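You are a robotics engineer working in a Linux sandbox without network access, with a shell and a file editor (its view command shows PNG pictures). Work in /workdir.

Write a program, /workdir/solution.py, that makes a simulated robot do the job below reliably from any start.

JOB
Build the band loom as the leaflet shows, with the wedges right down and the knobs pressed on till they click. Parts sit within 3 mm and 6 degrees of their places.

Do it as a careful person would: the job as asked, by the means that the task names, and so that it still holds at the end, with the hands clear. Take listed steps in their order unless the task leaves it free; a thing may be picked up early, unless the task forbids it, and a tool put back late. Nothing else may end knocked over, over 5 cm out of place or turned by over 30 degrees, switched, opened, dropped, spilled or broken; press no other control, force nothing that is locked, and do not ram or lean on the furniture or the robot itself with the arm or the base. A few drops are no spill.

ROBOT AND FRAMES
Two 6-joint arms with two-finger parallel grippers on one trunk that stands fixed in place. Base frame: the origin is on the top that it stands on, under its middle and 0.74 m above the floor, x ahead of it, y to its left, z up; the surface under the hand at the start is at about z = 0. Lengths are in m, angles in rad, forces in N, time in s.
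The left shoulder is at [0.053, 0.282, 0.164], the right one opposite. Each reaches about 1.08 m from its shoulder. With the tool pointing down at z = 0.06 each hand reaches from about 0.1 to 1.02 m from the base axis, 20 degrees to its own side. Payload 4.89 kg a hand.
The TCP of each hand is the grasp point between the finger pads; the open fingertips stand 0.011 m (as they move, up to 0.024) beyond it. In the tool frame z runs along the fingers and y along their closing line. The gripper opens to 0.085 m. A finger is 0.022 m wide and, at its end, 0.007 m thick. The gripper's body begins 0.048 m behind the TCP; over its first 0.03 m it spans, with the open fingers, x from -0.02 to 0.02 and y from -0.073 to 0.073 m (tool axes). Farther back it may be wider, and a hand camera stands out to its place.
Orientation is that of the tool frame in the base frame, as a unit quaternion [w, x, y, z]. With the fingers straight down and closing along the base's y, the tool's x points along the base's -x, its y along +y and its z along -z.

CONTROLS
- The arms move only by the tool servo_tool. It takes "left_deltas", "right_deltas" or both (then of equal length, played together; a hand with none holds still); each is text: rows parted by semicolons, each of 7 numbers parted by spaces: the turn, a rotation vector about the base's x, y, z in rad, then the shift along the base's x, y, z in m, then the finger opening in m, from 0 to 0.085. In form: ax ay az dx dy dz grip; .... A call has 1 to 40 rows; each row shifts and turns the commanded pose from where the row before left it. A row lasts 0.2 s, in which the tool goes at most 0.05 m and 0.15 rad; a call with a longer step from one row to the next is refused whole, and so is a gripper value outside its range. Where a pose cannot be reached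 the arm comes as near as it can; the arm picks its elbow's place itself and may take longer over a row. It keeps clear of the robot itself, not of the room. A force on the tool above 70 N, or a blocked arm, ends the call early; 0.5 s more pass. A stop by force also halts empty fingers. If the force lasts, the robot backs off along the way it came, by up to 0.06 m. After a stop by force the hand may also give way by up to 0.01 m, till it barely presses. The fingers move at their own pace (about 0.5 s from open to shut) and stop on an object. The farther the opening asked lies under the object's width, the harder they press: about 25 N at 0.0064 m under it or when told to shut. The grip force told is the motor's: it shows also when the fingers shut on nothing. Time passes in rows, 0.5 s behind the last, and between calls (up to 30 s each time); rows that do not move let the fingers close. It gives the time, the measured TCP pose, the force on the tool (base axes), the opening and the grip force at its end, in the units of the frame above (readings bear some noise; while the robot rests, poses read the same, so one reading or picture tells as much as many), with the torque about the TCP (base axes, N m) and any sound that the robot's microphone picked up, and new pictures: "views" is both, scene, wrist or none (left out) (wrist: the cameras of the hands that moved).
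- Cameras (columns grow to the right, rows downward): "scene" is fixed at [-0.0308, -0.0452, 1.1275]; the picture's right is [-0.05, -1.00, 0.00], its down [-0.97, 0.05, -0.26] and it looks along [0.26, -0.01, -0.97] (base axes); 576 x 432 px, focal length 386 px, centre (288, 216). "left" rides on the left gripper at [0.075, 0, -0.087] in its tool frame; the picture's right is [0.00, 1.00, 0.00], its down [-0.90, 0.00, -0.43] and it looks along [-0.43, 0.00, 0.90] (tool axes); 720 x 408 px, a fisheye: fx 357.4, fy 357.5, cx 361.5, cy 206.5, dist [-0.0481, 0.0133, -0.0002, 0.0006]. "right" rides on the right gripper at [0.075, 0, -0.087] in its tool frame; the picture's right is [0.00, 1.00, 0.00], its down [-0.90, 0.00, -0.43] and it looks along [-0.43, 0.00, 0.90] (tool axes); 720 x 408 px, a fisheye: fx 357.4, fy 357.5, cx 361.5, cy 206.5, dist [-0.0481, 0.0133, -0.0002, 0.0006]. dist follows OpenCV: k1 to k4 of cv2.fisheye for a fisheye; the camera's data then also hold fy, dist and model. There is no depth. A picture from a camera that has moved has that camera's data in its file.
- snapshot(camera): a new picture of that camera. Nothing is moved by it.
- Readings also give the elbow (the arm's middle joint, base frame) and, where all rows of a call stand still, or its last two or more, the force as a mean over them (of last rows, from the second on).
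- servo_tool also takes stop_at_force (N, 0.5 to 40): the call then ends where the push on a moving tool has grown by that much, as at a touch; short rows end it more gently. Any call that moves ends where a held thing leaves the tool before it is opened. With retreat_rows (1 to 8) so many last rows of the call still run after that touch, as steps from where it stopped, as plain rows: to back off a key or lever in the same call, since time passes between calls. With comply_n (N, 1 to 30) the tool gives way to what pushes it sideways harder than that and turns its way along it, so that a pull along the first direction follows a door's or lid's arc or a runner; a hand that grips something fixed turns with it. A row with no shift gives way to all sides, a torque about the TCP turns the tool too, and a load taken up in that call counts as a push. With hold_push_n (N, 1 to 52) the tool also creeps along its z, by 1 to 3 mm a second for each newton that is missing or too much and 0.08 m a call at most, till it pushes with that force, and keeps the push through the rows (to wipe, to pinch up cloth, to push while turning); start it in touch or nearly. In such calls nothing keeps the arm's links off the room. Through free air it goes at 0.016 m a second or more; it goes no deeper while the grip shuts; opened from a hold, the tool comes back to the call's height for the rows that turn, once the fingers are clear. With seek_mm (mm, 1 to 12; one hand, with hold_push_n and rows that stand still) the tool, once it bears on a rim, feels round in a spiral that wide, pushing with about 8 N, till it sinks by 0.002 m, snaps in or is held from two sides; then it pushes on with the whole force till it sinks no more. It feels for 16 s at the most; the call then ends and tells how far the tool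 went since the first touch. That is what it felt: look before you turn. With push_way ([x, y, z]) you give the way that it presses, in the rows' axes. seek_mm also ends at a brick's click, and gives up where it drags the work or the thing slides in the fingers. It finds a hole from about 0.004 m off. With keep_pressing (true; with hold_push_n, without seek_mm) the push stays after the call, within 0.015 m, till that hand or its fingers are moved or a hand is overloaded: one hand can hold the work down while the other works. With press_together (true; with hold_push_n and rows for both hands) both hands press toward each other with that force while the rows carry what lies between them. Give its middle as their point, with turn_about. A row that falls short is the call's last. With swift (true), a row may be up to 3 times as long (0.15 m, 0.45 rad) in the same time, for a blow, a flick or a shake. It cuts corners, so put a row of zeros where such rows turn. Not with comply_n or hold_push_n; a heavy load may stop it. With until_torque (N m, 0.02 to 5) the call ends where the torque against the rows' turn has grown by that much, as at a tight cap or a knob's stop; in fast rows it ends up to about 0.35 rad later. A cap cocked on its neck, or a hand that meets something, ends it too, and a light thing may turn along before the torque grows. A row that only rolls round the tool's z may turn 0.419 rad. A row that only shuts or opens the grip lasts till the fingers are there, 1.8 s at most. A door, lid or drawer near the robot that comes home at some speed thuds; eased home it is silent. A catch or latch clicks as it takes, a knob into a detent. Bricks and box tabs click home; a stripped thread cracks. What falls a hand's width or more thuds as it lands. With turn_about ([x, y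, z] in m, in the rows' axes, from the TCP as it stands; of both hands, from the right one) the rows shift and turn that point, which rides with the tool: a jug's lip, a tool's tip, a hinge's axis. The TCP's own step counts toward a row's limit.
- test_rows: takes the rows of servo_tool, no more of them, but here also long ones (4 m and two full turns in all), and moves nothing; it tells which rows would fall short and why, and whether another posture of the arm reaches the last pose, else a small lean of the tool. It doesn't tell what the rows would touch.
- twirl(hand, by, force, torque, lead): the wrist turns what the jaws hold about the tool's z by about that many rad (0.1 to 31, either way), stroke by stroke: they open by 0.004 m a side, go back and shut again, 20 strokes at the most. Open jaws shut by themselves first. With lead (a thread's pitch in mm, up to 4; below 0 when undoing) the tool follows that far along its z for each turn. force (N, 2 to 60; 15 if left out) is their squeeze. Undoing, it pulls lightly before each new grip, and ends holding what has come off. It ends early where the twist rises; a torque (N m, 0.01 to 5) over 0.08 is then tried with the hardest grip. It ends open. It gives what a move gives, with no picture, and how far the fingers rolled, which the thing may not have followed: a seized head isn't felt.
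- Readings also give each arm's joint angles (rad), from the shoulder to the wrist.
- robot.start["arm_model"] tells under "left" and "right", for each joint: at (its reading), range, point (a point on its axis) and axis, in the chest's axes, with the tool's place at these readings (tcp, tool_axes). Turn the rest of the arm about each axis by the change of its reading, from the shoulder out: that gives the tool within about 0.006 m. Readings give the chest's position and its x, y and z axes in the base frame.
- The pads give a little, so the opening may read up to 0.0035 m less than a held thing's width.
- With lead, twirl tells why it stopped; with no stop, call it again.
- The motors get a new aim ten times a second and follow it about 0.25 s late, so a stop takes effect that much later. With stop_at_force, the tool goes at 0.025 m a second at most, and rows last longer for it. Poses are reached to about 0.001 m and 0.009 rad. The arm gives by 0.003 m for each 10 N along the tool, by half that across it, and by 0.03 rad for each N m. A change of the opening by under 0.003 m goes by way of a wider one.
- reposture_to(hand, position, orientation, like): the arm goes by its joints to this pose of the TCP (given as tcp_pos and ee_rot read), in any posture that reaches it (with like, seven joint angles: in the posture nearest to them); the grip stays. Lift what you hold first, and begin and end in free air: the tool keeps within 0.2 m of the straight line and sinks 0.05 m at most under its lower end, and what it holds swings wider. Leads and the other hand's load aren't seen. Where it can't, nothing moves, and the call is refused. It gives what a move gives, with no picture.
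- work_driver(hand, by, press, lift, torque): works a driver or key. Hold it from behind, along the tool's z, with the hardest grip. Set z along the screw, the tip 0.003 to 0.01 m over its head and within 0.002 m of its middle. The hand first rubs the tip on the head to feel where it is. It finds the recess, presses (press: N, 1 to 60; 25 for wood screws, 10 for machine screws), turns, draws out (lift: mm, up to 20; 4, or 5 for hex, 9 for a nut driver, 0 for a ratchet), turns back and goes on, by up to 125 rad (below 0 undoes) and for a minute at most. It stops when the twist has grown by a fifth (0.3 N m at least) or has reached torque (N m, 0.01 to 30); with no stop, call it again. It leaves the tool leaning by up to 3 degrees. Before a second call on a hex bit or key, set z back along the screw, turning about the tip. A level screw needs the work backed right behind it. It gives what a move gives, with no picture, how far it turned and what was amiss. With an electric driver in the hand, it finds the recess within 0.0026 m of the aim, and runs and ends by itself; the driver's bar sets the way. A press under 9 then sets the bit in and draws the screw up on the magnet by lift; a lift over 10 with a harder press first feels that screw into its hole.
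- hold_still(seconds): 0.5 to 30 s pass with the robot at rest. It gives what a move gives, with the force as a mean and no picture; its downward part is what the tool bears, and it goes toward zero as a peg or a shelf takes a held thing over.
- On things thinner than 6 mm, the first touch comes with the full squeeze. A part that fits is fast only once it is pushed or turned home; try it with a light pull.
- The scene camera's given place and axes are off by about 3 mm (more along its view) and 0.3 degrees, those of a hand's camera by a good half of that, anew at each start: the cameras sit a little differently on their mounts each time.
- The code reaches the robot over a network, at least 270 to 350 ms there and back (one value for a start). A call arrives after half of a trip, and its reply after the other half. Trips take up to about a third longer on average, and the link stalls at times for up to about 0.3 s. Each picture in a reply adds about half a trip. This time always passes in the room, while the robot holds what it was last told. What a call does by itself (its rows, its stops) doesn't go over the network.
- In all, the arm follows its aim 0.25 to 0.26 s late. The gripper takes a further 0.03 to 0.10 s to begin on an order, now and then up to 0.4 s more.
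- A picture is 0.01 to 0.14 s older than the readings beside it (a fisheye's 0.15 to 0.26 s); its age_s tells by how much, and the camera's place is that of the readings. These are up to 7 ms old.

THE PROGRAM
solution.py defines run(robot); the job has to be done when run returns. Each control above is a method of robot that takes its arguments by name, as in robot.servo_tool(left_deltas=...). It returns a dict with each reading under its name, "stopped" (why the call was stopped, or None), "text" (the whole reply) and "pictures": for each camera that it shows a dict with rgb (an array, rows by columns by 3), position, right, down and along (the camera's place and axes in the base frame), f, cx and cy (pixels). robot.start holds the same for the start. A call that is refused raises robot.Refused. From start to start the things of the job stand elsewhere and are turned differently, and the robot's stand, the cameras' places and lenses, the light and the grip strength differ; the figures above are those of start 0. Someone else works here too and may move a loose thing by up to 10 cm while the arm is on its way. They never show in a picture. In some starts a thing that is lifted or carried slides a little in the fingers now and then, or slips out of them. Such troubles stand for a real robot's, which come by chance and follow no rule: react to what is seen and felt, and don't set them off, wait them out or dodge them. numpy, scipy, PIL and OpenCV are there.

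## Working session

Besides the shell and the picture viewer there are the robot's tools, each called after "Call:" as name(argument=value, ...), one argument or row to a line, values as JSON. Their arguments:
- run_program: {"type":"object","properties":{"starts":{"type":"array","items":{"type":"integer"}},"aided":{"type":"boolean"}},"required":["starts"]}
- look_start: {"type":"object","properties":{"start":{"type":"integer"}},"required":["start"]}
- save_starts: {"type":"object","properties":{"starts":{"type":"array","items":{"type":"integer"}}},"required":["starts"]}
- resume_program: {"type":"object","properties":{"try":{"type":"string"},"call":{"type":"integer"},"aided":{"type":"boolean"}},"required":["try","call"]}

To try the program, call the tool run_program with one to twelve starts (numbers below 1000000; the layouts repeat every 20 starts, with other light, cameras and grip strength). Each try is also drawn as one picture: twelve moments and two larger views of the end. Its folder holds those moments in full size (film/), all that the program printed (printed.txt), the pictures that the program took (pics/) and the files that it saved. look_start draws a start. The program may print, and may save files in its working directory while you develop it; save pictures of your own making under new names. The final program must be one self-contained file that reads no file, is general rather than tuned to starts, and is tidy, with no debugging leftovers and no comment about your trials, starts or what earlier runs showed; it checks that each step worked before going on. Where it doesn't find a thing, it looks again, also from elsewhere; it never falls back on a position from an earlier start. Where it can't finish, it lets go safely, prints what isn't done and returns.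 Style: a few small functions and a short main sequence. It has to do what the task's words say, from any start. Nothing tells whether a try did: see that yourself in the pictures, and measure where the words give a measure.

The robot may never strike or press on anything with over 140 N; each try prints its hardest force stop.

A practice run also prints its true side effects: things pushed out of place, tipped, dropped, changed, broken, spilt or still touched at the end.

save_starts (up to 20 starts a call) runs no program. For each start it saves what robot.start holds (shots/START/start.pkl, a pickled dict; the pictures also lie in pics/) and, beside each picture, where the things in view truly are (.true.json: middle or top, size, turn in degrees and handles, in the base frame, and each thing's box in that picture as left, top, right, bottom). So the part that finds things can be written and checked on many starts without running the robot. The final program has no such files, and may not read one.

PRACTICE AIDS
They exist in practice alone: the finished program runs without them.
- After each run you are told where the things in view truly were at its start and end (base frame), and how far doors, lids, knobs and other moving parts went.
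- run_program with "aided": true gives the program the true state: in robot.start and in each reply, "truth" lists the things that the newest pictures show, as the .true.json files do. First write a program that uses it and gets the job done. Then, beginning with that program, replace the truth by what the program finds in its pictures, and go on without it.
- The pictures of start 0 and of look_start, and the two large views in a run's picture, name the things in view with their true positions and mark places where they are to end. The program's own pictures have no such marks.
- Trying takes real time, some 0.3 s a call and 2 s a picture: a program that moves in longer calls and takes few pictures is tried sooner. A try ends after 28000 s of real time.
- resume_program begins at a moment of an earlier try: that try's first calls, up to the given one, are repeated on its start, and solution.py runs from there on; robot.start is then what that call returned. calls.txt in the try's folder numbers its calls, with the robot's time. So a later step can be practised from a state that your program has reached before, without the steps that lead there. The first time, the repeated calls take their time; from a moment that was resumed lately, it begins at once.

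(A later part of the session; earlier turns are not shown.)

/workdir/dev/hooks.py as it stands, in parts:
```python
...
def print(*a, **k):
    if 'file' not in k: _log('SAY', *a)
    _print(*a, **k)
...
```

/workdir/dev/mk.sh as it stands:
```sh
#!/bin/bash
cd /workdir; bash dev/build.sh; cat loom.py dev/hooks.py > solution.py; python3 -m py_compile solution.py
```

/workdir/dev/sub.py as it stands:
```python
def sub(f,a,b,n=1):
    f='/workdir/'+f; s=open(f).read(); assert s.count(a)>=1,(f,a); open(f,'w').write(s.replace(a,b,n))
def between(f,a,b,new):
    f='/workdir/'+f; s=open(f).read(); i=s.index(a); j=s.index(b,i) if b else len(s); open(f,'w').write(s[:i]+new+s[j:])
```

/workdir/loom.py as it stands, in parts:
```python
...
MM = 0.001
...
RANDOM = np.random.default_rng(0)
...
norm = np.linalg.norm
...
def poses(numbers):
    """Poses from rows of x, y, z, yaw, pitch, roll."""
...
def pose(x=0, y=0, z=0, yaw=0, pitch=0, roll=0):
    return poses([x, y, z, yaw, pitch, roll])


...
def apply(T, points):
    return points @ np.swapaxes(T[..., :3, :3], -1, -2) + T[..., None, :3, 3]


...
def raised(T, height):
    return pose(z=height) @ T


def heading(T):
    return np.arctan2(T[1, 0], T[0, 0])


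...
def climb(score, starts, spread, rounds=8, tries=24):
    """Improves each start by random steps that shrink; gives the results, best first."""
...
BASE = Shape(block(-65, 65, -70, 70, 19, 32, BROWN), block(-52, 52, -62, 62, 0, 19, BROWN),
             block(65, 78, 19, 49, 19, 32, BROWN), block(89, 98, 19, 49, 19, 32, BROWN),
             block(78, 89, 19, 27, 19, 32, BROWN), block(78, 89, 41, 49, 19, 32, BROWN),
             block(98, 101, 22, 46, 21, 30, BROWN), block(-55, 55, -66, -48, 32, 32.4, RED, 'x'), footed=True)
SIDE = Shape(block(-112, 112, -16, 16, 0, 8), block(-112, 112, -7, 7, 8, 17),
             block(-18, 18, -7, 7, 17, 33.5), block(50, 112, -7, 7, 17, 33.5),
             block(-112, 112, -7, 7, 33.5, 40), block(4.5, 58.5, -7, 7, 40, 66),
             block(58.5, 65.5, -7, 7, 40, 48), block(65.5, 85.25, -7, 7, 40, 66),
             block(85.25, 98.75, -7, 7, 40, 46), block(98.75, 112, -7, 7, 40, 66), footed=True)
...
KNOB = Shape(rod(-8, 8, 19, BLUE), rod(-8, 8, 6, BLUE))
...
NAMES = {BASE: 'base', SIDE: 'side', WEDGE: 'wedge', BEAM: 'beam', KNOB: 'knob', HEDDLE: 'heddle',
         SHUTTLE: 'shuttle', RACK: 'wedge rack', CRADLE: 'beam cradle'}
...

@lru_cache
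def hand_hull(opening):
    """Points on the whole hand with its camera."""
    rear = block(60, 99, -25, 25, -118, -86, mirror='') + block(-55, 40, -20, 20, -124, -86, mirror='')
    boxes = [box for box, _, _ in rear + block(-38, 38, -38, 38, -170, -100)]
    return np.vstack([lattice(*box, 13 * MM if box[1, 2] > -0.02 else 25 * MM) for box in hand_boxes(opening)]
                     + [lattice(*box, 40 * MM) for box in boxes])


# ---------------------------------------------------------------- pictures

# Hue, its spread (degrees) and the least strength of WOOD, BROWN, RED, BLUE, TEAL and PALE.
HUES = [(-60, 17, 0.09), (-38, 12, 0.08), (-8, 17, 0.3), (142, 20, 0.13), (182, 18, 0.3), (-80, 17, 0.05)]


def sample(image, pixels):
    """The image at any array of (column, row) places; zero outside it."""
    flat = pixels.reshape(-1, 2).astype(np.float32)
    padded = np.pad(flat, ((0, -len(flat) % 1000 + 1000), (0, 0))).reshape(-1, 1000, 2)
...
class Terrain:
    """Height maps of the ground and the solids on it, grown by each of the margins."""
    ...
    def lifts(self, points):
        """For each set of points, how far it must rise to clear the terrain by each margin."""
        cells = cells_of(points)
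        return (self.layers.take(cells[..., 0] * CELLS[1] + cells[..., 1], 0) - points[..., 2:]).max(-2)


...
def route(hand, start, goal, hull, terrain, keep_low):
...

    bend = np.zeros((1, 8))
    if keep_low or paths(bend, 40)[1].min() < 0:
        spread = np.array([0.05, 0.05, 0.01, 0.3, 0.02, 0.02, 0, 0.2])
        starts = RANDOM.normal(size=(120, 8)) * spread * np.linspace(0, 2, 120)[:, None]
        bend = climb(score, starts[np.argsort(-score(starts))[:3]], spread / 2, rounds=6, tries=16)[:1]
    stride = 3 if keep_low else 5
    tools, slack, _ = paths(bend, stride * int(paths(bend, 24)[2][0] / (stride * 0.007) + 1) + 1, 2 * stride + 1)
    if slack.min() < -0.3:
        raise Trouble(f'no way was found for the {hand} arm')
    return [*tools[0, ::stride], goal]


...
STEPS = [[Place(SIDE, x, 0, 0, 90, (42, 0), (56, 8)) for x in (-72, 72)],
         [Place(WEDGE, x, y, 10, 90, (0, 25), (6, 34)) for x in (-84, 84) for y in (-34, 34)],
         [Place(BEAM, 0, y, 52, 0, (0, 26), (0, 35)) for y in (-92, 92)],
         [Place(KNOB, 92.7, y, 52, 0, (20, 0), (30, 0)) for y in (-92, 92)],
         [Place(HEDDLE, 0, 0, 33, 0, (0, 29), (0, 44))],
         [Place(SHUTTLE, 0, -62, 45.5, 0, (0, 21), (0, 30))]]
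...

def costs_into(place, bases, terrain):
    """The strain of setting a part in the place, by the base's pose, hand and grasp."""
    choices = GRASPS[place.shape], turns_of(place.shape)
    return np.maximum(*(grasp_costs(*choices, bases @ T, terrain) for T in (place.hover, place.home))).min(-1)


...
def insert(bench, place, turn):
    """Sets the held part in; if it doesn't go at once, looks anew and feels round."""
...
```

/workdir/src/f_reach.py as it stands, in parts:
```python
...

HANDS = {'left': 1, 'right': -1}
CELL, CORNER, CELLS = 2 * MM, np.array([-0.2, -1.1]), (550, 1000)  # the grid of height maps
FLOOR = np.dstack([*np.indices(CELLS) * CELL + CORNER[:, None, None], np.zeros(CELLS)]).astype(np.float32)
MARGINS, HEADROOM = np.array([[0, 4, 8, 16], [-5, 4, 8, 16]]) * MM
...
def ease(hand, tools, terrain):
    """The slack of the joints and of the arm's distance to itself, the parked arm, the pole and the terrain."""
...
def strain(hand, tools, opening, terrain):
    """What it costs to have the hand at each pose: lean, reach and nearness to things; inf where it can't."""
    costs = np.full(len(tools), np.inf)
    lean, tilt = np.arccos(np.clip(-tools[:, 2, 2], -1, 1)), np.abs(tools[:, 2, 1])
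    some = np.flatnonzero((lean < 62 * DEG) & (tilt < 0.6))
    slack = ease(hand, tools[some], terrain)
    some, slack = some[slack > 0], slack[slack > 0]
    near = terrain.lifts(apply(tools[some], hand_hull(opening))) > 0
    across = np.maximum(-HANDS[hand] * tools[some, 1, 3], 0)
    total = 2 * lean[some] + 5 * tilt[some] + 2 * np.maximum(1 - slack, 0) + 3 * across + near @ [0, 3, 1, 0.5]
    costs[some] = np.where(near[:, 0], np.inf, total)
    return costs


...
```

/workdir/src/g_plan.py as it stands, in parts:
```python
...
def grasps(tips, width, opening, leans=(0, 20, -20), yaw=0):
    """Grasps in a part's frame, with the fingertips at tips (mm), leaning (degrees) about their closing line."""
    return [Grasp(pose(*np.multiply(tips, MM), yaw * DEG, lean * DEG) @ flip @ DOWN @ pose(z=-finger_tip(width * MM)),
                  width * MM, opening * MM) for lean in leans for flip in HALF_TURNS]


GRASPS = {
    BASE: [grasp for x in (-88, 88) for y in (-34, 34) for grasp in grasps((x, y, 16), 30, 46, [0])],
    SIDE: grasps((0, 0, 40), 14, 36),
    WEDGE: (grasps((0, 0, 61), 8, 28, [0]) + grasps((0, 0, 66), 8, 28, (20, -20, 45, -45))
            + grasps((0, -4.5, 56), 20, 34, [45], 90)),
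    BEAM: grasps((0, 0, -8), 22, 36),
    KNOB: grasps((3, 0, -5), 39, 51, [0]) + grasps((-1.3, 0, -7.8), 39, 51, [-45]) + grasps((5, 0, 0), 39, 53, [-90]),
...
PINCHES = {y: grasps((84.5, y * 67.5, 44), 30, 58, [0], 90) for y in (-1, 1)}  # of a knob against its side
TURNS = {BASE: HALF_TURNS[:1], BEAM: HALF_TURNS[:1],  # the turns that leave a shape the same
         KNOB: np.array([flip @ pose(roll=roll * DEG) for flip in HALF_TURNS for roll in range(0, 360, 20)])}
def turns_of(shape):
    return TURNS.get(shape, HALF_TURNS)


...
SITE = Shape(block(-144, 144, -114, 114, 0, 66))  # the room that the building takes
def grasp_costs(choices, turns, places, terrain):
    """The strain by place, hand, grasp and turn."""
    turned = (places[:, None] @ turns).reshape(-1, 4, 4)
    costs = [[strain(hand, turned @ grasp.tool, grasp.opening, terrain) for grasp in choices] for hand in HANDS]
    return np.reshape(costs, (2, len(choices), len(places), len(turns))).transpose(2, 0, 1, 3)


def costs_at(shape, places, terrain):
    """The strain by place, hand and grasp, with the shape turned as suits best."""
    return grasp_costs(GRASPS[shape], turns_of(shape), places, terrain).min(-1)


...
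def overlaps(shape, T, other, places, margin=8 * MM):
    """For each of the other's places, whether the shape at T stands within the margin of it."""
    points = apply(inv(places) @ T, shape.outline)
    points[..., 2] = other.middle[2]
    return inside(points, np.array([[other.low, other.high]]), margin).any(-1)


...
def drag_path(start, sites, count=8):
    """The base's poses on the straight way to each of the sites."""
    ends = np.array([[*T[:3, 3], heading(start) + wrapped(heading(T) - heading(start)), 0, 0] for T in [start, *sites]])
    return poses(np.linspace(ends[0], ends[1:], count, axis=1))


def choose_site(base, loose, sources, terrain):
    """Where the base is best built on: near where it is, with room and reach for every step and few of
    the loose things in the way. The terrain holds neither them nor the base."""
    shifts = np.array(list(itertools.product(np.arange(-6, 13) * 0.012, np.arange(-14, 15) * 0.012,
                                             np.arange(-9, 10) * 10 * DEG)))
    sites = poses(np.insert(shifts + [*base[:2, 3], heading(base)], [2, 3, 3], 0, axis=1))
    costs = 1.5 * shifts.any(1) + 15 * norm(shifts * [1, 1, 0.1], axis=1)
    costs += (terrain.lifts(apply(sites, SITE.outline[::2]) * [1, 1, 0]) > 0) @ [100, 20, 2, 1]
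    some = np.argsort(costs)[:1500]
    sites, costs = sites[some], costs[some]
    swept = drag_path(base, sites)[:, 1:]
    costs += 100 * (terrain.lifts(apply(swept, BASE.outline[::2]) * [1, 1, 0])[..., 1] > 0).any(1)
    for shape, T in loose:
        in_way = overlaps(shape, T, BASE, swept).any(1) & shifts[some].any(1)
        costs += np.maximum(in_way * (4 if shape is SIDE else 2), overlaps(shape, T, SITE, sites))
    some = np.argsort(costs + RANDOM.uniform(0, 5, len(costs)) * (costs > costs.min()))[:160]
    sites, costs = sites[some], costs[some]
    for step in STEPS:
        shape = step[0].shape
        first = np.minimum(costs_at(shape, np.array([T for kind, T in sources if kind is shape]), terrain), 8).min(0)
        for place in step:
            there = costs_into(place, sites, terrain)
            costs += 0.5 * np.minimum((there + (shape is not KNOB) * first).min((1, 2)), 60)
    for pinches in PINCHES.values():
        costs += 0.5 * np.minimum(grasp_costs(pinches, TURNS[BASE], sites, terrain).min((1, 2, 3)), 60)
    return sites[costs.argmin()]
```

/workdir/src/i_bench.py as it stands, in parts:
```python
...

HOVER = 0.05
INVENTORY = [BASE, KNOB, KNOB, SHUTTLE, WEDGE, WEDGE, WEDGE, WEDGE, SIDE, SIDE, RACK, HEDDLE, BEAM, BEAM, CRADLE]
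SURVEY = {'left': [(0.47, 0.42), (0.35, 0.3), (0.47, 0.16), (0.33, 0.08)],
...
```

```bash
cd /workdir && python3 - <<'E'
import sys; sys.path.insert(0,'/workdir/dev')
from sub import *
between('src/g_plan.py',"    choices = GRASPS[place.shape], turns_of(place.shape)","def plan_move",'''    choices, turns = GRASPS[place.shape], turns_of(place.shape)
    costs = np.maximum(*(grasp_costs(choices, turns, bases @ T, terrain) for T in (place.hover, place.home)))
    pointing = np.array([(place.home @ turns @ grasp.tool)[:, :3, 2] @ place.way for grasp in choices])
    return np.where(pointing < -0.1, np.inf, costs).min(-1)  # else the hand would lie in the loom


''')
E
bash dev/mk.sh
(OMP_NUM_THREADS=1 timeout 550 python3 dev/t_plan.py 8 1 2 4 6 7 9 10 > o1.txt 2>&1 & OMP_NUM_THREADS=1 timeout 550 python3 dev/t_plan.py 14 11 13 15 16 17 18 19 > o2.txt 2>&1; wait); cat o1.txt o2.txt | cut -c1-220 | grep -v "File\|built"
```

```text
Trouble: no way was found for the right arm.
Trouble: no way was found for the right arm.
8 site 35,47,9 Rkn^27* Rba Rkn^29* Rsi/19^9 Rsi/19^8 Rwe^74 Rwe^74 Rwe^78 Rwe^78 Rbe^77 Rbe/19^99 Rkn/45^77 Rkn/45^80 Rhe^102 Rsh^130 | 157 calls 1397 rows 44s
1 site 0,0,0 Rkn/44^28* Rsi^9 Lsi^10 Lwe^74 Lwe^74 Lwe^77 Lwe^77 Rbe^82 Rbe^102 Rkn^27 Rkn^27* Lkn/45^27 Lhe^103 Rsh^83 | 150 calls 1372 rows 40s
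2 site 12,12,-9 Lba Lsi^40 Rsi^38 Lwe^76 Lwe^74 Lwe^74 Lwe/19^74 Rbe^88 Rbe^101 Rkn/45^28* Rkn^78 Lkn/45^28* Lkn^67 Lhe^105 Rsh/20^129 | 159 calls 1517 rows 39s
4 site 0,0,0 Rkn/45^32* Rsi^11 Lsi^9 Lwe^74 Lwe^74 Lwe/19^77 Lwe/19^98 Rbe^78 Lbe^81 Lkn/44^33 Rkn^33 Lhe/20^102 Rsh/20^115 | 143 calls 1296 rows 37s
6 site 0,0,0 Rsi^8 Rsi^9 Lwe^74 Lwe^74 Lwe/20^78 Lwe/20^77 Rbe^82 Rbe^101 Rkn^32* Lkn/45^53 Lkn/45^28* Lkn^76 Lhe^100 Rsh^128 | 150 calls 1427 rows 45s
7 site -24,-11,-9 Lba Rkn^28* Rsi^9 Lsi/19^40 Lwe^74 Lwe^74 Lwe^77 Lwe^78 Lbe^80 Lbe^78 Lkn/44^33 Rkn/45^28* Rkn^33 Lhe^79 Rsh/39^111* Rsh^130 | 165 calls 1471 rows 36s
9 site 0,24,20 Lba Lsi^9 Rsi^9 Lwe^74 Lwe^74 Lwe^76 Lwe/20^76 Rbe^81 Lbe^98 Rkn/45^33 Lkn/44^28* Lkn^33 Lhe^79 Rsh^81 | 154 calls 1617 rows 33s
10 site 0,0,0 Rkn/45^28* Rsi^9 Lsi^25 Lwe^76 Lwe^74 Lwe^74 Lwe^75 Rbe^90 Lbe^101 Lkn^70 Lkn/44^28* Lkn^78 Lhe/20^102 Lsh^128 | 149 calls 1423 rows 35s
into [ 0.24 -0.41  0.05] [[inf, inf, inf, inf, inf, inf], [inf, inf, inf, inf, inf, inf]] [[inf, inf, inf, inf, inf, inf], [inf, inf, inf, inf, inf, inf]]
base [ 0. -0.  0.] [inf inf inf inf inf inf]
knob [ 0.093 -0.092  0.052] [inf inf inf inf inf inf]
wedge [0.084 0.034 0.01 ] [inf inf inf inf inf inf]
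wedge [ 0.084 -0.034  0.01 ] [inf inf inf inf inf inf]
wedge [-0.084  0.034  0.01 ] [inf inf inf inf inf inf]
wedge [-0.084 -0.034  0.01 ] [inf inf inf inf inf inf]
side [ 0.072 -0.     0.   ] [inf inf inf inf inf inf]
side [-0.072  0.    -0.   ] [inf inf inf inf inf inf]
beam [ 0.    -0.092  0.052] [inf inf inf inf inf inf]
beam [0.    0.092 0.052] [inf inf inf inf inf inf]
at [ 0.48  -0.096  0.006] [[inf, inf, 1.9, 1.9, 0.3, 0.3], [inf, inf, 1.6, 1.6, 0.0, 0.0]]
free if place.shape is free[0].shape])
    ~~~~~^^^^^^^^^^^^^^^^^^^^^^^^^^^^^^^^^^^^^^^^^^^^^^^^^^^^^^^^^^^^^^^^^^
    return put_aside(bench, to_move[0])
    raise RuntimeError('loop')
RuntimeError: loop

14 site 72,24,-19 Rkn^27* Rkn^27* Rba Rsi^9 Rsi/19^9 Rwe^75 Rwe^75 Rwe^74 Rwe/19^74 Rbe/19^80 Rbe/19^101 Rkn/45^28* Rkn^27 Rkn^32* Rkn^35* | 138 calls 1132 rows 46s
11 site 24,12,20 Rba Rkn/44^28* Rkn/44^28* Rsi^40 Lsi^9 Lwe^75 Lwe^79 Lwe^74 Lwe^74 Lbe^90 Lbe^101 Rkn^78 Rkn^100 Lhe^104 Rsh/20^131 | 157 calls 1511 rows 41s
13 site 72,72,40 Rba Rkn/44^30* Rsi^8 Lsi^41 Lwe^74 Lwe^74 Lwe^79 Lwe^77 Lbe^80 Lbe^98 Rkn^32 Lkn/45^32 Lhe^103 Rsh/40^34* Rsh^86 | 157 calls 1489 rows 41s
15 site -12,-11,0 Rba Rsi^9 Lsi^93 Lwe^74 Lwe^74 Lwe^77 Lwe^77 Rbe^81 Rbe^100 Rkn/45^33 Lkn/44^56* Rkn^33 Lhe^81 Lsh^130 | 149 calls 1387 rows 36s
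16 site 0,0,0 Rkn/45^28* Rkn/45^43* Lsi^8 Rsi^8 Lwe^76 Lwe^75 Lwe^74 Rwe^74 Lbe^87 Lbe^102 Rkn^33 Rkn^33 Lhe^103 Lsh^130 | 152 calls 1532 rows 44s
17 site 0,0,0 Rkn/45^28* Lkn/44^34* Rsi^10 Lsi^41 Lwe^74 Lwe^74 Lwe^77 Lwe/19^76 Rbe^78 Rbe/19^90 Rkn^27 Lkn^33 Lhe^81 Rsh^131 | 151 calls 1493 rows 33s
18 site 48,-36,0 Lba Lsi^40 Lsi^43 Lwe^75 Lwe^74 Lwe^79 Lwe^74 Rbe^88 Lbe^101 Rkn/44^38* Rkn^32 Rkn/44^28* Lkn^98 Lhe/19^104 Rsh/19^130 | 163 calls 1620 rows 33s
19 site 0,36,30 Lba Lsi^9 Rsi^39 Lwe^74 Lwe^74 Lwe/20^77 Lwe/20^76 Rbe^80 Rbe^80 Rkn/45^33 Lkn/44^28* Lkn^33 Lhe/19^81 Rsh/20^27* Rsh^81 | 158 calls 1506 rows 34s
```

```bash
cd /workdir && rm -f a.png && python3 -c "
import cv2,numpy as np
cv2.imwrite('a.png',cv2.resize(np.vstack([cv2.imread('/tmp/plan%d.png'%i) for i in (14,8)]),None,fx=1.8,fy=1.8))"
```

```text
(no output)
```

View /workdir/a.png

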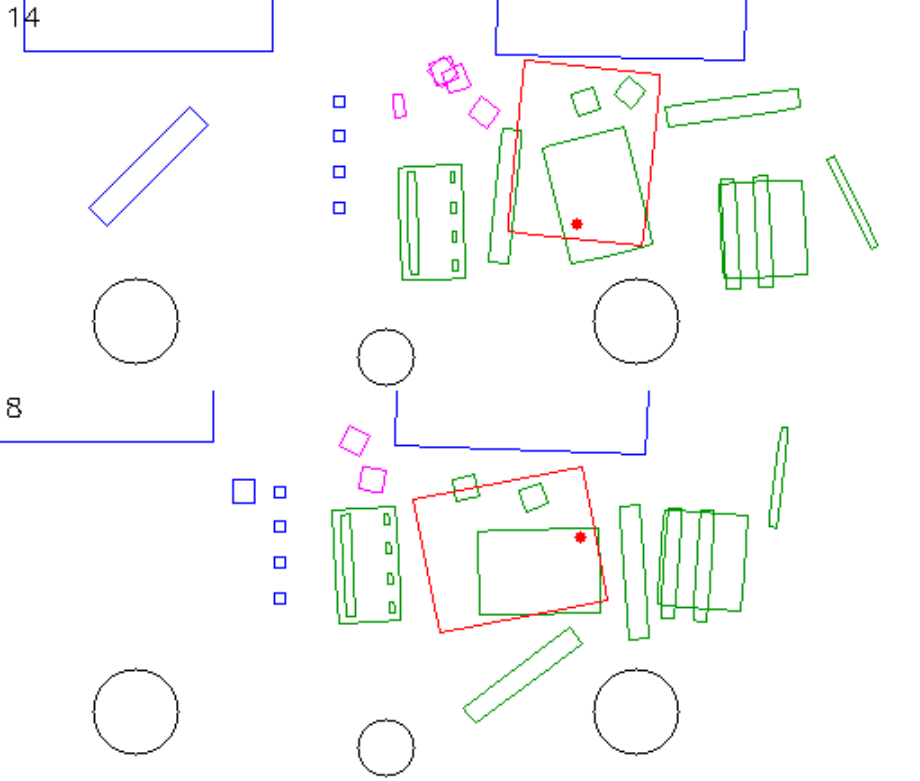

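```bash
cd /workdir && python3 - <<'E'
import sys; sys.path.insert(0,'/workdir/dev')
from sub import *
sub('src/g_plan.py',"some = np.argsort(costs)[:1500]","some = np.argsort(costs)[:4000]")
sub('src/g_plan.py',"    some = np.argsort(costs + RANDOM.uniform(0, 5, len(costs)) * (costs > costs.min()))[:160]\n","    some = np.union1d(*(np.argsort(costs + RANDOM.uniform(0, chance, len(costs)) * (costs > costs.min()))[:150]\n                        for chance in (4, 60)))\n")
E
bash dev/mk.sh
(OMP_NUM_THREADS=1 timeout 550 python3 dev/t_plan.py 8 8 > o1.txt 2>&1 & OMP_NUM_THREADS=1 timeout 550 python3 dev/t_plan.py 14 14 > o2.txt 2>&1; wait); cat o1.txt o2.txt | cut -c1-220 | grep -v "File\|built"
```

```text
Trouble: no way was found for the right arm.
Trouble: no way was found for the right arm.
8 site 35,47,9 Rkn^27* Rba Rkn^27* Rsi/20^9 Rsi/20^8 Rwe^74 Rwe^74 Rwe^78 Rwe^77 Rbe^79 Rbe/20^100 Rkn/45^83 Rkn/45^79 Rhe^102 Rsh^101 | 157 calls 1418 rows 45s
into [ 0.23 -0.32  0.05] [[inf, inf, inf, inf, inf, inf], [inf, inf, inf, inf, inf, inf]] [[inf, inf, inf, inf, inf, inf], [3.3, 3.3, inf, inf, inf, inf]]
base [-0.  0.  0.] [3.7 3.7 inf inf inf inf]
knob [0.093 0.092 0.052] [3.3 3.3 inf inf inf inf]
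wedge [-0.084 -0.034  0.01 ] [3.3 3.3 inf inf inf inf]
wedge [ 0.084 -0.034  0.01 ] [inf inf inf inf inf inf]
wedge [-0.084  0.034  0.01 ] [3.3 3.3 inf inf inf inf]
wedge [0.084 0.034 0.01 ] [3.3 3.3 inf inf inf inf]
side [-0.072  0.     0.   ] [3.3 3.3 inf inf inf inf]
side [0.072 0.    0.   ] [7.7 7.7 inf inf inf inf]
beam [-0.    -0.092  0.052] [3.7 3.7 inf inf inf inf]
beam [-0.     0.092  0.052] [3.3 3.3 inf inf inf inf]
at [0.461 0.031 0.006] [[inf, inf, 1.6, 1.6, 0.0, 0.0], [inf, inf, 1.7, 2.9, 0.1, 0.1]]
free if place.shape is free[0].shape])
    ~~~~~^^^^^^^^^^^^^^^^^^^^^^^^^^^^^^^^^^^^^^^^^^^^^^^^^^^^^^^^^^^^^^^^^^
    return put_aside(bench, to_move[0])
    raise RuntimeError('loop')
RuntimeError: loop

8 site 12,47,9 Rba Rkn^27* Rkn^27* Rsi/20^9 Rsi/20^8 Rwe^74 Rwe^74 Rwe^78 Rwe^76 Rbe^79 Rbe/20^78 Rkn/44^77 Rkn^27* Lkn^28* | 130 calls 1087 rows 53s
into [ 0.25 -0.38  0.05] [[inf, inf, inf, inf, inf, inf], [inf, inf, inf, inf, inf, inf]] [[inf, inf, inf, inf, inf, inf], [3.4, 3.4, inf, inf, inf, inf]]
base [0. 0. 0.] [3.9 3.9 inf inf inf inf]
knob [0.093 0.092 0.052] [3.4 3.4 inf inf inf inf]
wedge [ 0.084 -0.034  0.01 ] [7.7 7.7 inf inf inf inf]
wedge [0.084 0.034 0.01 ] [3.4 3.4 inf inf inf inf]
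wedge [-0.084  0.034  0.01 ] [3.4 3.4 inf inf inf inf]
wedge [-0.084 -0.034  0.01 ] [3.4 3.4 inf inf inf inf]
side [-0.072  0.     0.   ] [3.4 3.4 inf inf inf inf]
side [0.072 0.    0.   ] [7.8 7.8 inf inf inf inf]
beam [ 0.    -0.092  0.052] [3.7 3.7 inf inf inf inf]
beam [0.    0.092 0.052] [3.4 3.4 inf inf inf inf]
at [ 0.467 -0.758  0.006] [[inf, inf, inf, inf, inf, inf], [inf, inf, 1.6, 1.6, 0.0, 0.0]]
free if place.shape is free[0].shape])
    ~~~~~^^^^^^^^^^^^^^^^^^^^^^^^^^^^^^^^^^^^^^^^^^^^^^^^^^^^^^^^^^^^^^^^^^
    return put_aside(bench, to_move[0])
    raise RuntimeError('loop')
RuntimeError: loop

14 site 84,60,70 Rkn/44^28* Rsi^39* Rba Rkn^40* Rsi^45 Rsi^8 Rwe^74 Rwe^73 Rwe^78 Rwe/20^77 Rbe/20^79 Rbe/20^100 Rkn^77 Rkn^29* Rkn^35* | 137 calls 1171 rows 47s
Trouble: no way was found for the right arm.
Trouble: no way was found for the left arm.
Trouble: no way was found for the left arm.
Trouble: no way was found for the left arm.
Trouble: no way was found for the left arm.
Trouble: no way was found for the left arm.
Trouble: no way was found for the left arm.
Trouble: no way was found for the left arm.
Trouble: no way was found for the left arm.
Trouble: no way was found for the left arm.
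Trouble: no way was found for the left arm.
Trouble: no way was found for the left arm.
Trouble: no way was found for the left arm.
Not done: heddle not in place, shuttle not in place, knob not clicked.
14 site 72,47,80 Rkn/44^28* Rsi^46* Rba Rkn^31* Rsi^92 Rsi^8 Rwe^73 Rwe^74 Rwe^77 Rwe/19^78 Rbe/20^101 Rbe/20^100 Rkn^78 Rkn/45^27 | 154 calls 1245 rows 61s
```

```bash
cd /workdir && python3 - <<'E'
import sys; sys.path.insert(0,'/workdir/dev')
from sub import *
between('src/g_plan.py',"def costs_into(","def plan_move",'''@lru_cache
def meets_loom(place):
    """By grasp and turn, whether the hand at the place would meet the parts of the steps before."""
    base, earlier = pose(0.3), itertools.takewhile(lambda step: place not in step, STEPS)
    terrain = Terrain(0, [(BASE, base)] + [(other.shape, base @ other.home) for step in earlier for other in step])
    homes = base @ place.home @ turns_of(place.shape)
    return np.array([terrain.lifts(apply(homes @ grasp.tool, hand_hull(grasp.opening)))[:, 0] > -2 * MM
                     for grasp in GRASPS[place.shape]])


def costs_into(place, bases, terrain):
    """The strain of setting a part in the place, by the base's pose, hand and grasp."""
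    choices = GRASPS[place.shape], turns_of(place.shape)
    costs = np.maximum(*(grasp_costs(*choices, bases @ T, terrain) for T in (place.hover, place.home)))
    return np.where(meets_loom(place), np.inf, costs).min(-1)


''')
sub('src/f_reach.py',"    if slack.min() < -0.3:\n","    if slack.min() < -0.3:\n        print('DBG', np.round(first, 2), np.round(last, 2), keep_low, np.round(slack[0, ::4], 1), np.round(tools[0, ::8, :3, 3], 2).tolist())\n")
E
bash dev/mk.sh; python3 -c "
from loom import *
for p in sum(STEPS,[]): m=meets_loom(p); print(NAMES[p.shape],m.shape,[np.flatnonzero(~r).tolist() for r in m])"
(OMP_NUM_THREADS=1 timeout 550 python3 dev/t_plan.py 8 8 8 > o1.txt 2>&1 & OMP_NUM_THREADS=1 timeout 550 python3 dev/t_plan.py 14 14 14 > o2.txt 2>&1; wait); cat o1.txt o2.txt | cut -c1-700 | grep -v "File\|built" | uniq | head -40
```

```text
side (6, 2) [[0, 1], [0, 1], [0, 1], [0, 1], [0, 1], [0, 1]]
side (6, 2) [[0, 1], [0, 1], [0, 1], [0, 1], [0, 1], [0, 1]]
wedge (12, 2) [[0, 1], [0, 1], [0, 1], [0, 1], [0, 1], [0, 1], [0, 1], [0, 1], [0, 1], [0, 1], [0], [0]]
wedge (12, 2) [[0, 1], [0, 1], [0, 1], [0, 1], [0, 1], [0, 1], [0, 1], [0, 1], [0, 1], [0, 1], [0], [0]]
wedge (12, 2) [[0, 1], [0, 1], [0, 1], [0, 1], [0, 1], [0, 1], [0, 1], [0, 1], [0, 1], [0, 1], [1], [1]]
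wedge (12, 2) [[0, 1], [0, 1], [0, 1], [0, 1], [0, 1], [0, 1], [0, 1], [0, 1], [0, 1], [0, 1], [1], [1]]
beam (6, 1) [[0], [0], [0], [0], [0], [0]]
beam (6, 1) [[0], [0], [0], [0], [0], [0]]
knob (6, 36) [[0, 1, 2, 3], [0, 1, 2, 3], [18, 19, 20, 21, 33, 34, 35], [18, 19, 20, 21, 33, 34, 35], [], []]
knob (6, 36) [[0, 15, 16, 17], [0, 15, 16, 17], [18, 19, 20, 21, 33, 34, 35], [18, 19, 20, 21, 33, 34, 35], [], []]
heddle (6, 2) [[0, 1], [0, 1], [0, 1], [0, 1], [0, 1], [0, 1]]
shuttle (10, 2) [[0, 1], [0, 1], [0, 1], [0, 1], [0, 1], [0, 1], [], [], [], []]
8 site 24,47,20 Rkn^27* Rba Rkn^31* Rsi/20^9 Rsi/20^8 Rwe^74 Rwe^74 Rwe^79 Rwe^76 Rbe^77 Rbe/20^97 Rkn/45^81 Rkn/45^32 Rhe^103 Rsh^83 | 152 calls 1398 rows 55s
DBG [ 0.27 -0.34  0.11  1.94 -0.79  0.  ] [ 0.29 -0.31  0.12  0.37 -0.    0.  ] False [-0.3  0.4  0.5  0.7  1.2  0.8  0.3  0.2  0.2  0.3  0.6] [[0.27, -0.34, 0.12], [0.33, -0.37, 0.12], [0.34, -0.36, 0.12], [0.31, -0.34, 0.12], [0.29, -0.32, 0.12], [0.29, -0.31, 0.12]]
Trouble: no way was found for the right arm.
DBG [ 0.27 -0.34  0.16  1.94 -0.79  0.  ] [ 0.29 -0.31  0.12  0.37 -0.    0.  ] False [-0.5  0.5  0.6  0.9  1.3  1.4  1.   0.6  0.3  0.3  0.2  0.3  0.5] [[0.27, -0.34, 0.16], [0.35, -0.35, 0.14], [0.38, -0.35, 0.13], [0.37, -0.33, 0.13], [0.33, -0.31, 0.13], [0.3, -0.3, 0.12], [0.29, -0.31, 0.12]]
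Trouble: no way was found for the right arm.
8 site 24,47,20 Rkn^32* Rba Rkn^28* Rsi/19^9 Rsi/19^8 Rwe^74 Rwe^74 Rwe^79 Rwe^76 Rbe^79 Rbe/20^79 Rkn/45^77 Rkn/44^65 Rhe^79 Rsh^84 | 156 calls 1407 rows 56s
8 site 35,96,90 Rkn/45^28* Rkn/44^50* Rba Rsi/20^9 Rsi/20^38 Rwe^74 Rwe^76 Rwe^74 Rwe^74 Rbe^80 Rbe/19^100 Rkn^27 Rkn^27 Rhe^105 Rsh^84 | 152 calls 1416 rows 48s
into [ 0.25 -0.31  0.05] [[inf, inf, inf, inf, inf, inf], [inf, inf, 3.1, 3.1, inf, inf]] [[inf, inf, inf, inf, inf, inf], [inf, inf, 2.6, 2.6, inf, inf]]
base [0. 0. 0.] [inf inf 3.1 3.1 inf inf]
wedge [-0.084  0.034  0.01 ] [inf inf 2.6 2.6 inf inf]
wedge [-0.084 -0.034  0.01 ] [inf inf 2.6 2.6 inf inf]
wedge [0.084 0.034 0.01 ] [inf inf 2.6 2.6 inf inf]
wedge [ 0.084 -0.034  0.01 ] [inf inf 2.6 2.6 inf inf]
side [0.072 0.    0.   ] [inf inf 2.6 2.6 inf inf]
side [-0.072  0.    -0.   ] [inf inf 2.6 2.6 inf inf]
beam [ 0.    -0.092  0.052] [inf inf 2.6 2.6 inf inf]
at [ 0.387 -0.612  0.009] [[inf, inf, inf, inf, inf, inf], [0.0, 0.0, inf, inf, inf, inf]]
free if place.shape is free[0].shape])
    ~~~~~^^^^^^^^^^^^^^^^^^^^^^^^^^^^^^^^^^^^^^^^^^^^^^^^^^^^^^^^^^^^^^^^^^
    return put_aside(bench, to_move[0])
    raise RuntimeError('loop')
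RuntimeError: loop

14 site 72,72,-90 Rkn^28* Rsi^27* Rba Rkn^35* Rsi^43 Rsi^8 Rwe^74 Rwe^74 Rwe^77 Rwe^77 Rbe/20^99 Rbe/20^34* Rbe^27* Rbe^30* | 120 calls 1023 rows 53s
DBG [ 0.25 -0.42  0.11 -1.83  0.73 -0.48] [ 0.42 -0.42  0.35  0.   -0.    0.  ] False [-0.5  0.6  1.5  2.3  2.9  3.   3.   3.   2.8  2.7  2.6  2.5  2.5  2.5] [[0.25, -0.42, 0.12], [0.3, -0.45, 0.15], [0.34, -0.47, 0.17], [0.36, -0.47, 0.2], [0.36, -0.45, 0.24], [0.37, -0.44, 0.27], [0.39, -0.43, 0.31]]
Trouble: no way was found for the right arm.
DBG [ 0.25 -0.42  0.11 -1.83  0.73 -0.48] [ 0.42 -0.42  0.35  0.   -0.    0.  ] False [-0.5  0.6  1.6  2.3  2.8  3.   3.1  3.   2.9  2.7  2.6  2.6  2.5  2.5] [[0.25, -0.42, 0.12], [0.3, -0.45, 0.15], [0.33, -0.46, 0.18], [0.35, -0.47, 0.21], [0.36, -0.46, 0.25], [0.37, -0.45, 0.28], [0.39, -0.43, 0.32]]
Trouble: no way was found for the right arm.
DBG [ 0.25 -0.42  0.11 -1.83  0.73 -0.48] [ 0.42 -0.42  0.35  0.   -0.    0.  ] False [-0.5  0.6  1.6  2.3  2.9  3.   3.1  3.   2.8  2.6  2.5  2.4  2.4  2.5] [[0.25, -0.42, 0.12], [0.3, -0.43, 0.16], [0.34, -0.44, 0.18], [0.36, -0.44, 0.21], [0.36, -0.44, 0.24], [0.36, -0.43, 0.28], [0.39, -0.43, 0.32]]
Trouble: no way was found for the right arm.
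DBG [ 0.25 -0.42  0.11 -1.83  0.73 -0.48] [ 0.42 -0.42  0.35  0.   -0.    0.  ] False [-0.5  0.6  1.6  2.5  3.1  3.3  3.3  3.1  2.9  2.8  2.6  2.5  2.5  2.5] [[0.25, -0.42, 0.12], [0.31, -0.43, 0.15], [0.35, -0.44, 0.19], [0.37, -0.43, 0.23], [0.37, -0.42, 0.26], [0.37, -0.42, 0.3], [0.39, -0.42, 0.32]]
Trouble: no way was found for the right arm.
DBG [ 0.25 -0.42  0.11 -1.83  0.73 -0.48] [ 0.42 -0.42  0.35  0.   -0.    0.  ] False [-0.5  0.6  1.6  2.4  3.   3.3  3.4  3.3  3.1  2.9  2.8  2.6  2.5  2.5] [[0.25, -0.42, 0.12], [0.32, -0.44, 0.15], [0.36, -0.44, 0.18], [0.38, -0.44, 0.21], [0.38, -0.43, 0.25], [0.38, -0.42, 0.28], [0.4, -0.42, 0.32]]
Trouble: no way was found for the right arm.
DBG [ 0.25 -0.42  0.11 -1.83  0.73 -0.48] [ 0.42 -0.42  0.35  0.   -0.    0.  ] False [-0.5  0.6  1.6  2.5  3.1  3.3  3.4  3.3  3.1  2.9  2.8  2.6  2.6  2.5] [[0.25, -0.42, 0.12], [0.31, -0.45, 0.15], [0.36, -0.46, 0.18], [0.38, -0.46, 0.21], [0.39, -0.45, 0.25], [0.39, -0.43, 0.28], [0.4, -0.42, 0.32]]
Trouble: no way was found for the right arm.
DBG [ 0.25 -0.42  0.11 -1.83  0.73 -0.48] [ 0.42 -0.42  0.35  0.   -0.    0.  ] False [-0.5  0.6  1.6  2.4  2.9  3.1  3.1  3.   2.9  2.7  2.6  2.5  2.5  2.5] [[0.25, -0.42, 0.12], [0.31, -0.44, 0.15], [0.35, -0.44, 0.18], [0.36, -0.44, 0.21], [0.36, -0.43, 0.24], [0.37, -0.43, 0.28], [0.39, -0.42, 0.32]]
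Trouble: no way was found for the right arm.
DBG [ 0.25 -0.42  0.11 -1.83  0.73 -0.48] [ 0.42 -0.42  0.35  0.   -0.    0.  ] False [-0.5  0.6  1.6  2.5  3.1  3.3  3.3  3.3  3.1  2.9  2.7  2.6  2.5  2.5] [[0.25, -0.42, 0.12], [0.32, -0.43, 0.15], [0.36, -0.44, 0.18], [0.38, -0.44, 0.21], [0.38, -0.43, 0.25], [0.38, -0.43, 0.28], [0.4, -0.42, 0.32]]
Trouble: no way was found for the right arm.
```

```bash
cd /workdir && python3 - <<'E'
import sys; sys.path.insert(0,'/workdir/dev')
from sub import *
between('src/g_plan.py',"def choose_site(",None,'''def room_costs(base, sites, loose, terrain):
    """For each site, what it costs to drag the base there and to clear the way and the room."""
    swept, shifts = drag_path(base, sites)[:, 1:], np.abs(sites - base)[:, :2]
    dragged = shifts.max((1, 2)) > 1e-6
    costs = 1.5 * dragged + 15 * norm(shifts[..., 3], axis=1) + 1.7 * norm(shifts[..., 0], axis=1)
    costs += (terrain.lifts(apply(sites, SITE.outline[::2]) * [1, 1, 0]) > 0) @ [100, 20, 2, 1]
    costs += 100 * (terrain.lifts(apply(swept, BASE.outline[::3]) * [1, 1, 0])[..., 1] > 0).any(1)
    for shape, T in loose:
        in_way = overlaps(shape, T, BASE, swept).any(1) & dragged
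        costs += np.maximum(in_way * (4 if shape is SIDE else 2), overlaps(shape, T, SITE, sites))
    return costs


def work_costs(sites, sources, terrain):
    """For each site, the strain of all the steps there."""
    costs = [grasp_costs(pinches, TURNS[BASE], sites, terrain).min((1, 2, 3)) for pinches in PINCHES.values()]
    for step in STEPS:
        shape = step[0].shape
        first = np.minimum(costs_at(shape, np.array([T for kind, T in sources if kind is shape]), terrain), 8).min(0)
        costs += [(costs_into(place, sites, terrain) + (shape is not KNOB) * first).min((1, 2)) for place in step]
    return 0.5 * np.minimum(costs, 100).sum(0)


def choose_site(base, loose, sources, terrain):
    """Where the base is best built on: near where it is, with room and reach for every step and few of
    the loose things in the way. The terrain holds neither them nor the base."""
    def score(numbers):
        return -room_costs(base, poses(numbers), loose, terrain) - work_costs(poses(numbers), sources, terrain)

    spread = np.array([0.06, 0.09, 0, 0.9, 0, 0])
    numbers = [*base[:3, 3], heading(base), 0, 0] + RANDOM.normal(size=(4000, 6)) * spread * (np.arange(4000) > 0)[:, None]
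    costs = room_costs(base, poses(numbers), loose, terrain)
    numbers = numbers[np.union1d(np.argsort(costs + RANDOM.uniform(0, 20, len(costs)))[:160], 0)]
    return pose(*climb(score, numbers[np.argsort(-score(numbers))[:4]], spread / 6, rounds=3, tries=10)[0])


''')
sub('src/f_reach.py',"        print('DBG', np.round(first, 2), np.round(last, 2), keep_low, np.round(slack[0, ::4], 1), np.round(tools[0, ::8, :3, 3], 2).tolist())\n","")
sub('src/f_reach.py',"    if slack.min() < -0.3:\n","    if slack.min() < min(0, *slack[0, [0, -1]]) - 0.3:\n")
sub('src/f_reach.py',"    slack = ease(hand, tools[some], terrain)\n","    slack = np.minimum(ease(hand, tools[some], terrain), ease(hand, raised(tools[some], HOVER), terrain))\n")
sub('src/i_bench.py',"HOVER = 0.05\n","")
sub('src/f_reach.py',"HANDS = {'left': 1, 'right': -1}\n","HANDS = {'left': 1, 'right': -1}\nHOVER = 0.05  # how far over a grasp the hand comes and leaves\n")
sub('src/g_plan.py',"BEAM: grasps((0, 0, -8), 22, 36),","BEAM: grasps((0, 0, -7), 22, 36, [0]) + grasps((0, 0, -5), 22, 36, (20, -20)),")
E
bash dev/mk.sh
(OMP_NUM_THREADS=1 timeout 550 python3 dev/t_plan.py 8 8 8 0 1 2 > o1.txt 2>&1 & OMP_NUM_THREADS=1 timeout 550 python3 dev/t_plan.py 14 14 14 4 6 13 > o2.txt 2>&1; wait); cat o1.txt o2.txt | cut -c1-300 | grep -v "File\|built" | uniq | head -40
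```

```text
8 site 17,40,23 Rkn/45^38* Rba Rsi/20^9 Rsi/20^8 Rwe^74 Rwe^74 Rwe^79 Rwe^77 Rbe/19^90 Rbe/19^80 Rkn^77 Rkn/44^78 Rhe^101 Rsh^83 | 146 calls 1358 rows 65s
8 site 16,42,23 Rkn^30* Rba Rsi/19^9 Rsi/19^9 Rwe^74 Rwe^74 Rwe^79 Rwe^78 Rbe/19^79 Rbe/20^80 Rkn/44^41 Rkn/44^53 Rhe^102 Rsh^84 | 144 calls 1291 rows 52s
8 site 17,44,24 Rkn/44^31* Rba Rsi/20^9 Rsi/19^38 Rwe^74 Rwe^74 Rwe^79 Rwe^74 Rbe/20^78 Rbe/19^78 Rkn^32 Rkn/44^59 Rhe^101 Rsh^100 | 147 calls 1381 rows 53s
0 site 1,30,6 Rba Rsi^9 Lsi^15 Lwe^74 Lwe^74 Lwe^76 Lwe^78 Rbe/19^80 Rbe/19^100 Rkn/45^33 Lkn^27* Lkn/45^28* Lkn^74 Lhe^104 Rsh/20^100 | 156 calls 1463 rows 71s
1 site 0,0,0 Rkn/44^33* Rsi^9 Lsi^10 Lwe^74 Lwe^74 Lwe^77 Lwe^76 Rbe^81 Rbe^97 Rkn^27 Rkn^27* Lkn/44^27 Lhe^99 Rsh^101 | 150 calls 1388 rows 72s
2 site 58,44,0 Rba Lkn/45^35* Lsi^41 Rsi^34 Lwe^74 Lwe^79 Lwe^74 Lwe/19^74 Rbe^88 Rbe^100 Lkn^77 Rkn/44^28* Rkn^32 Lhe^106 Rsh^129 | 161 calls 1577 rows 70s
14 site 56,6,-121 Rkn^27* Rba Rkn^27* Rsi^9 Rsi/19^9 Rwe^74 Rwe^74 Rwe^76 Rwe/19^78 Rbe/19^102 Rbe/19^33* Rbe/20^101 Rkn/45^32 Rkn/44^32 Rhe^103 Rsh^82 | 159 calls 1389 rows 73s
14 site 66,52,-111 Rkn^27* Rsi^27* Rba Rkn^64* Rsi^22 Rsi^8 Rwe^74 Rwe^74 Rwe^76 Rwe/20^79 Rbe/20^79 Rbe/19^34* Rbe/19^99 Rkn/44^33 Rkn/45^99 Rhe^103 Rsh^81 | 169 calls 1512 rows 57s
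Trouble: there is no way to drag the base.
14 site 25,55,-106 Rkn^27* Rsi^38*site 51,34,-126site 59,44,-101 Rba Rkn^76* Rsi^23 Rsi^8 Rwe^74 Rwe^74 Rwe^76 Rwe/20^77 Rbe/20^101 Rbe/20^33* Rbe/19^101 Rkn/45^32 Rkn/44^97 Rhe^102 Rsh^82 | 169 calls 1543 rows 124s
4 site 0,0,0 Rkn/45^54* Rsi^11 Lsi^9 Lwe^74 Lwe^74 Lwe/19^77 Lwe/45^77 Rbe^78 Lbe^80 Rkn^33 Lkn/45^80 Lhe/19^103 Rsh/20^115 | 143 calls 1320 rows 59s
6 site 0,0,0 Rsi^40 Rsi^9 Lwe^74 Lwe^74 Lwe/20^78 Lwe/20^77 Rbe^81 Rbe/20^79 Rkn^28* Rkn/45^27 Lkn/45^28* Lkn^74 Lhe^101 Rsh^130 | 150 calls 1401 rows 68s
13 site 89,61,-7 Rba Rkn/44^37* Rsi^9 Lsi^8 Lwe^74 Lwe^76 Lwe^78 Lwe^74 Rbe/19^81 Rbe/19^100 Rkn/45^32 Lkn/45^28* Lkn^27 Lhe^104 Rsh/40^33* Rsh^87 | 163 calls 1558 rows 85s
```

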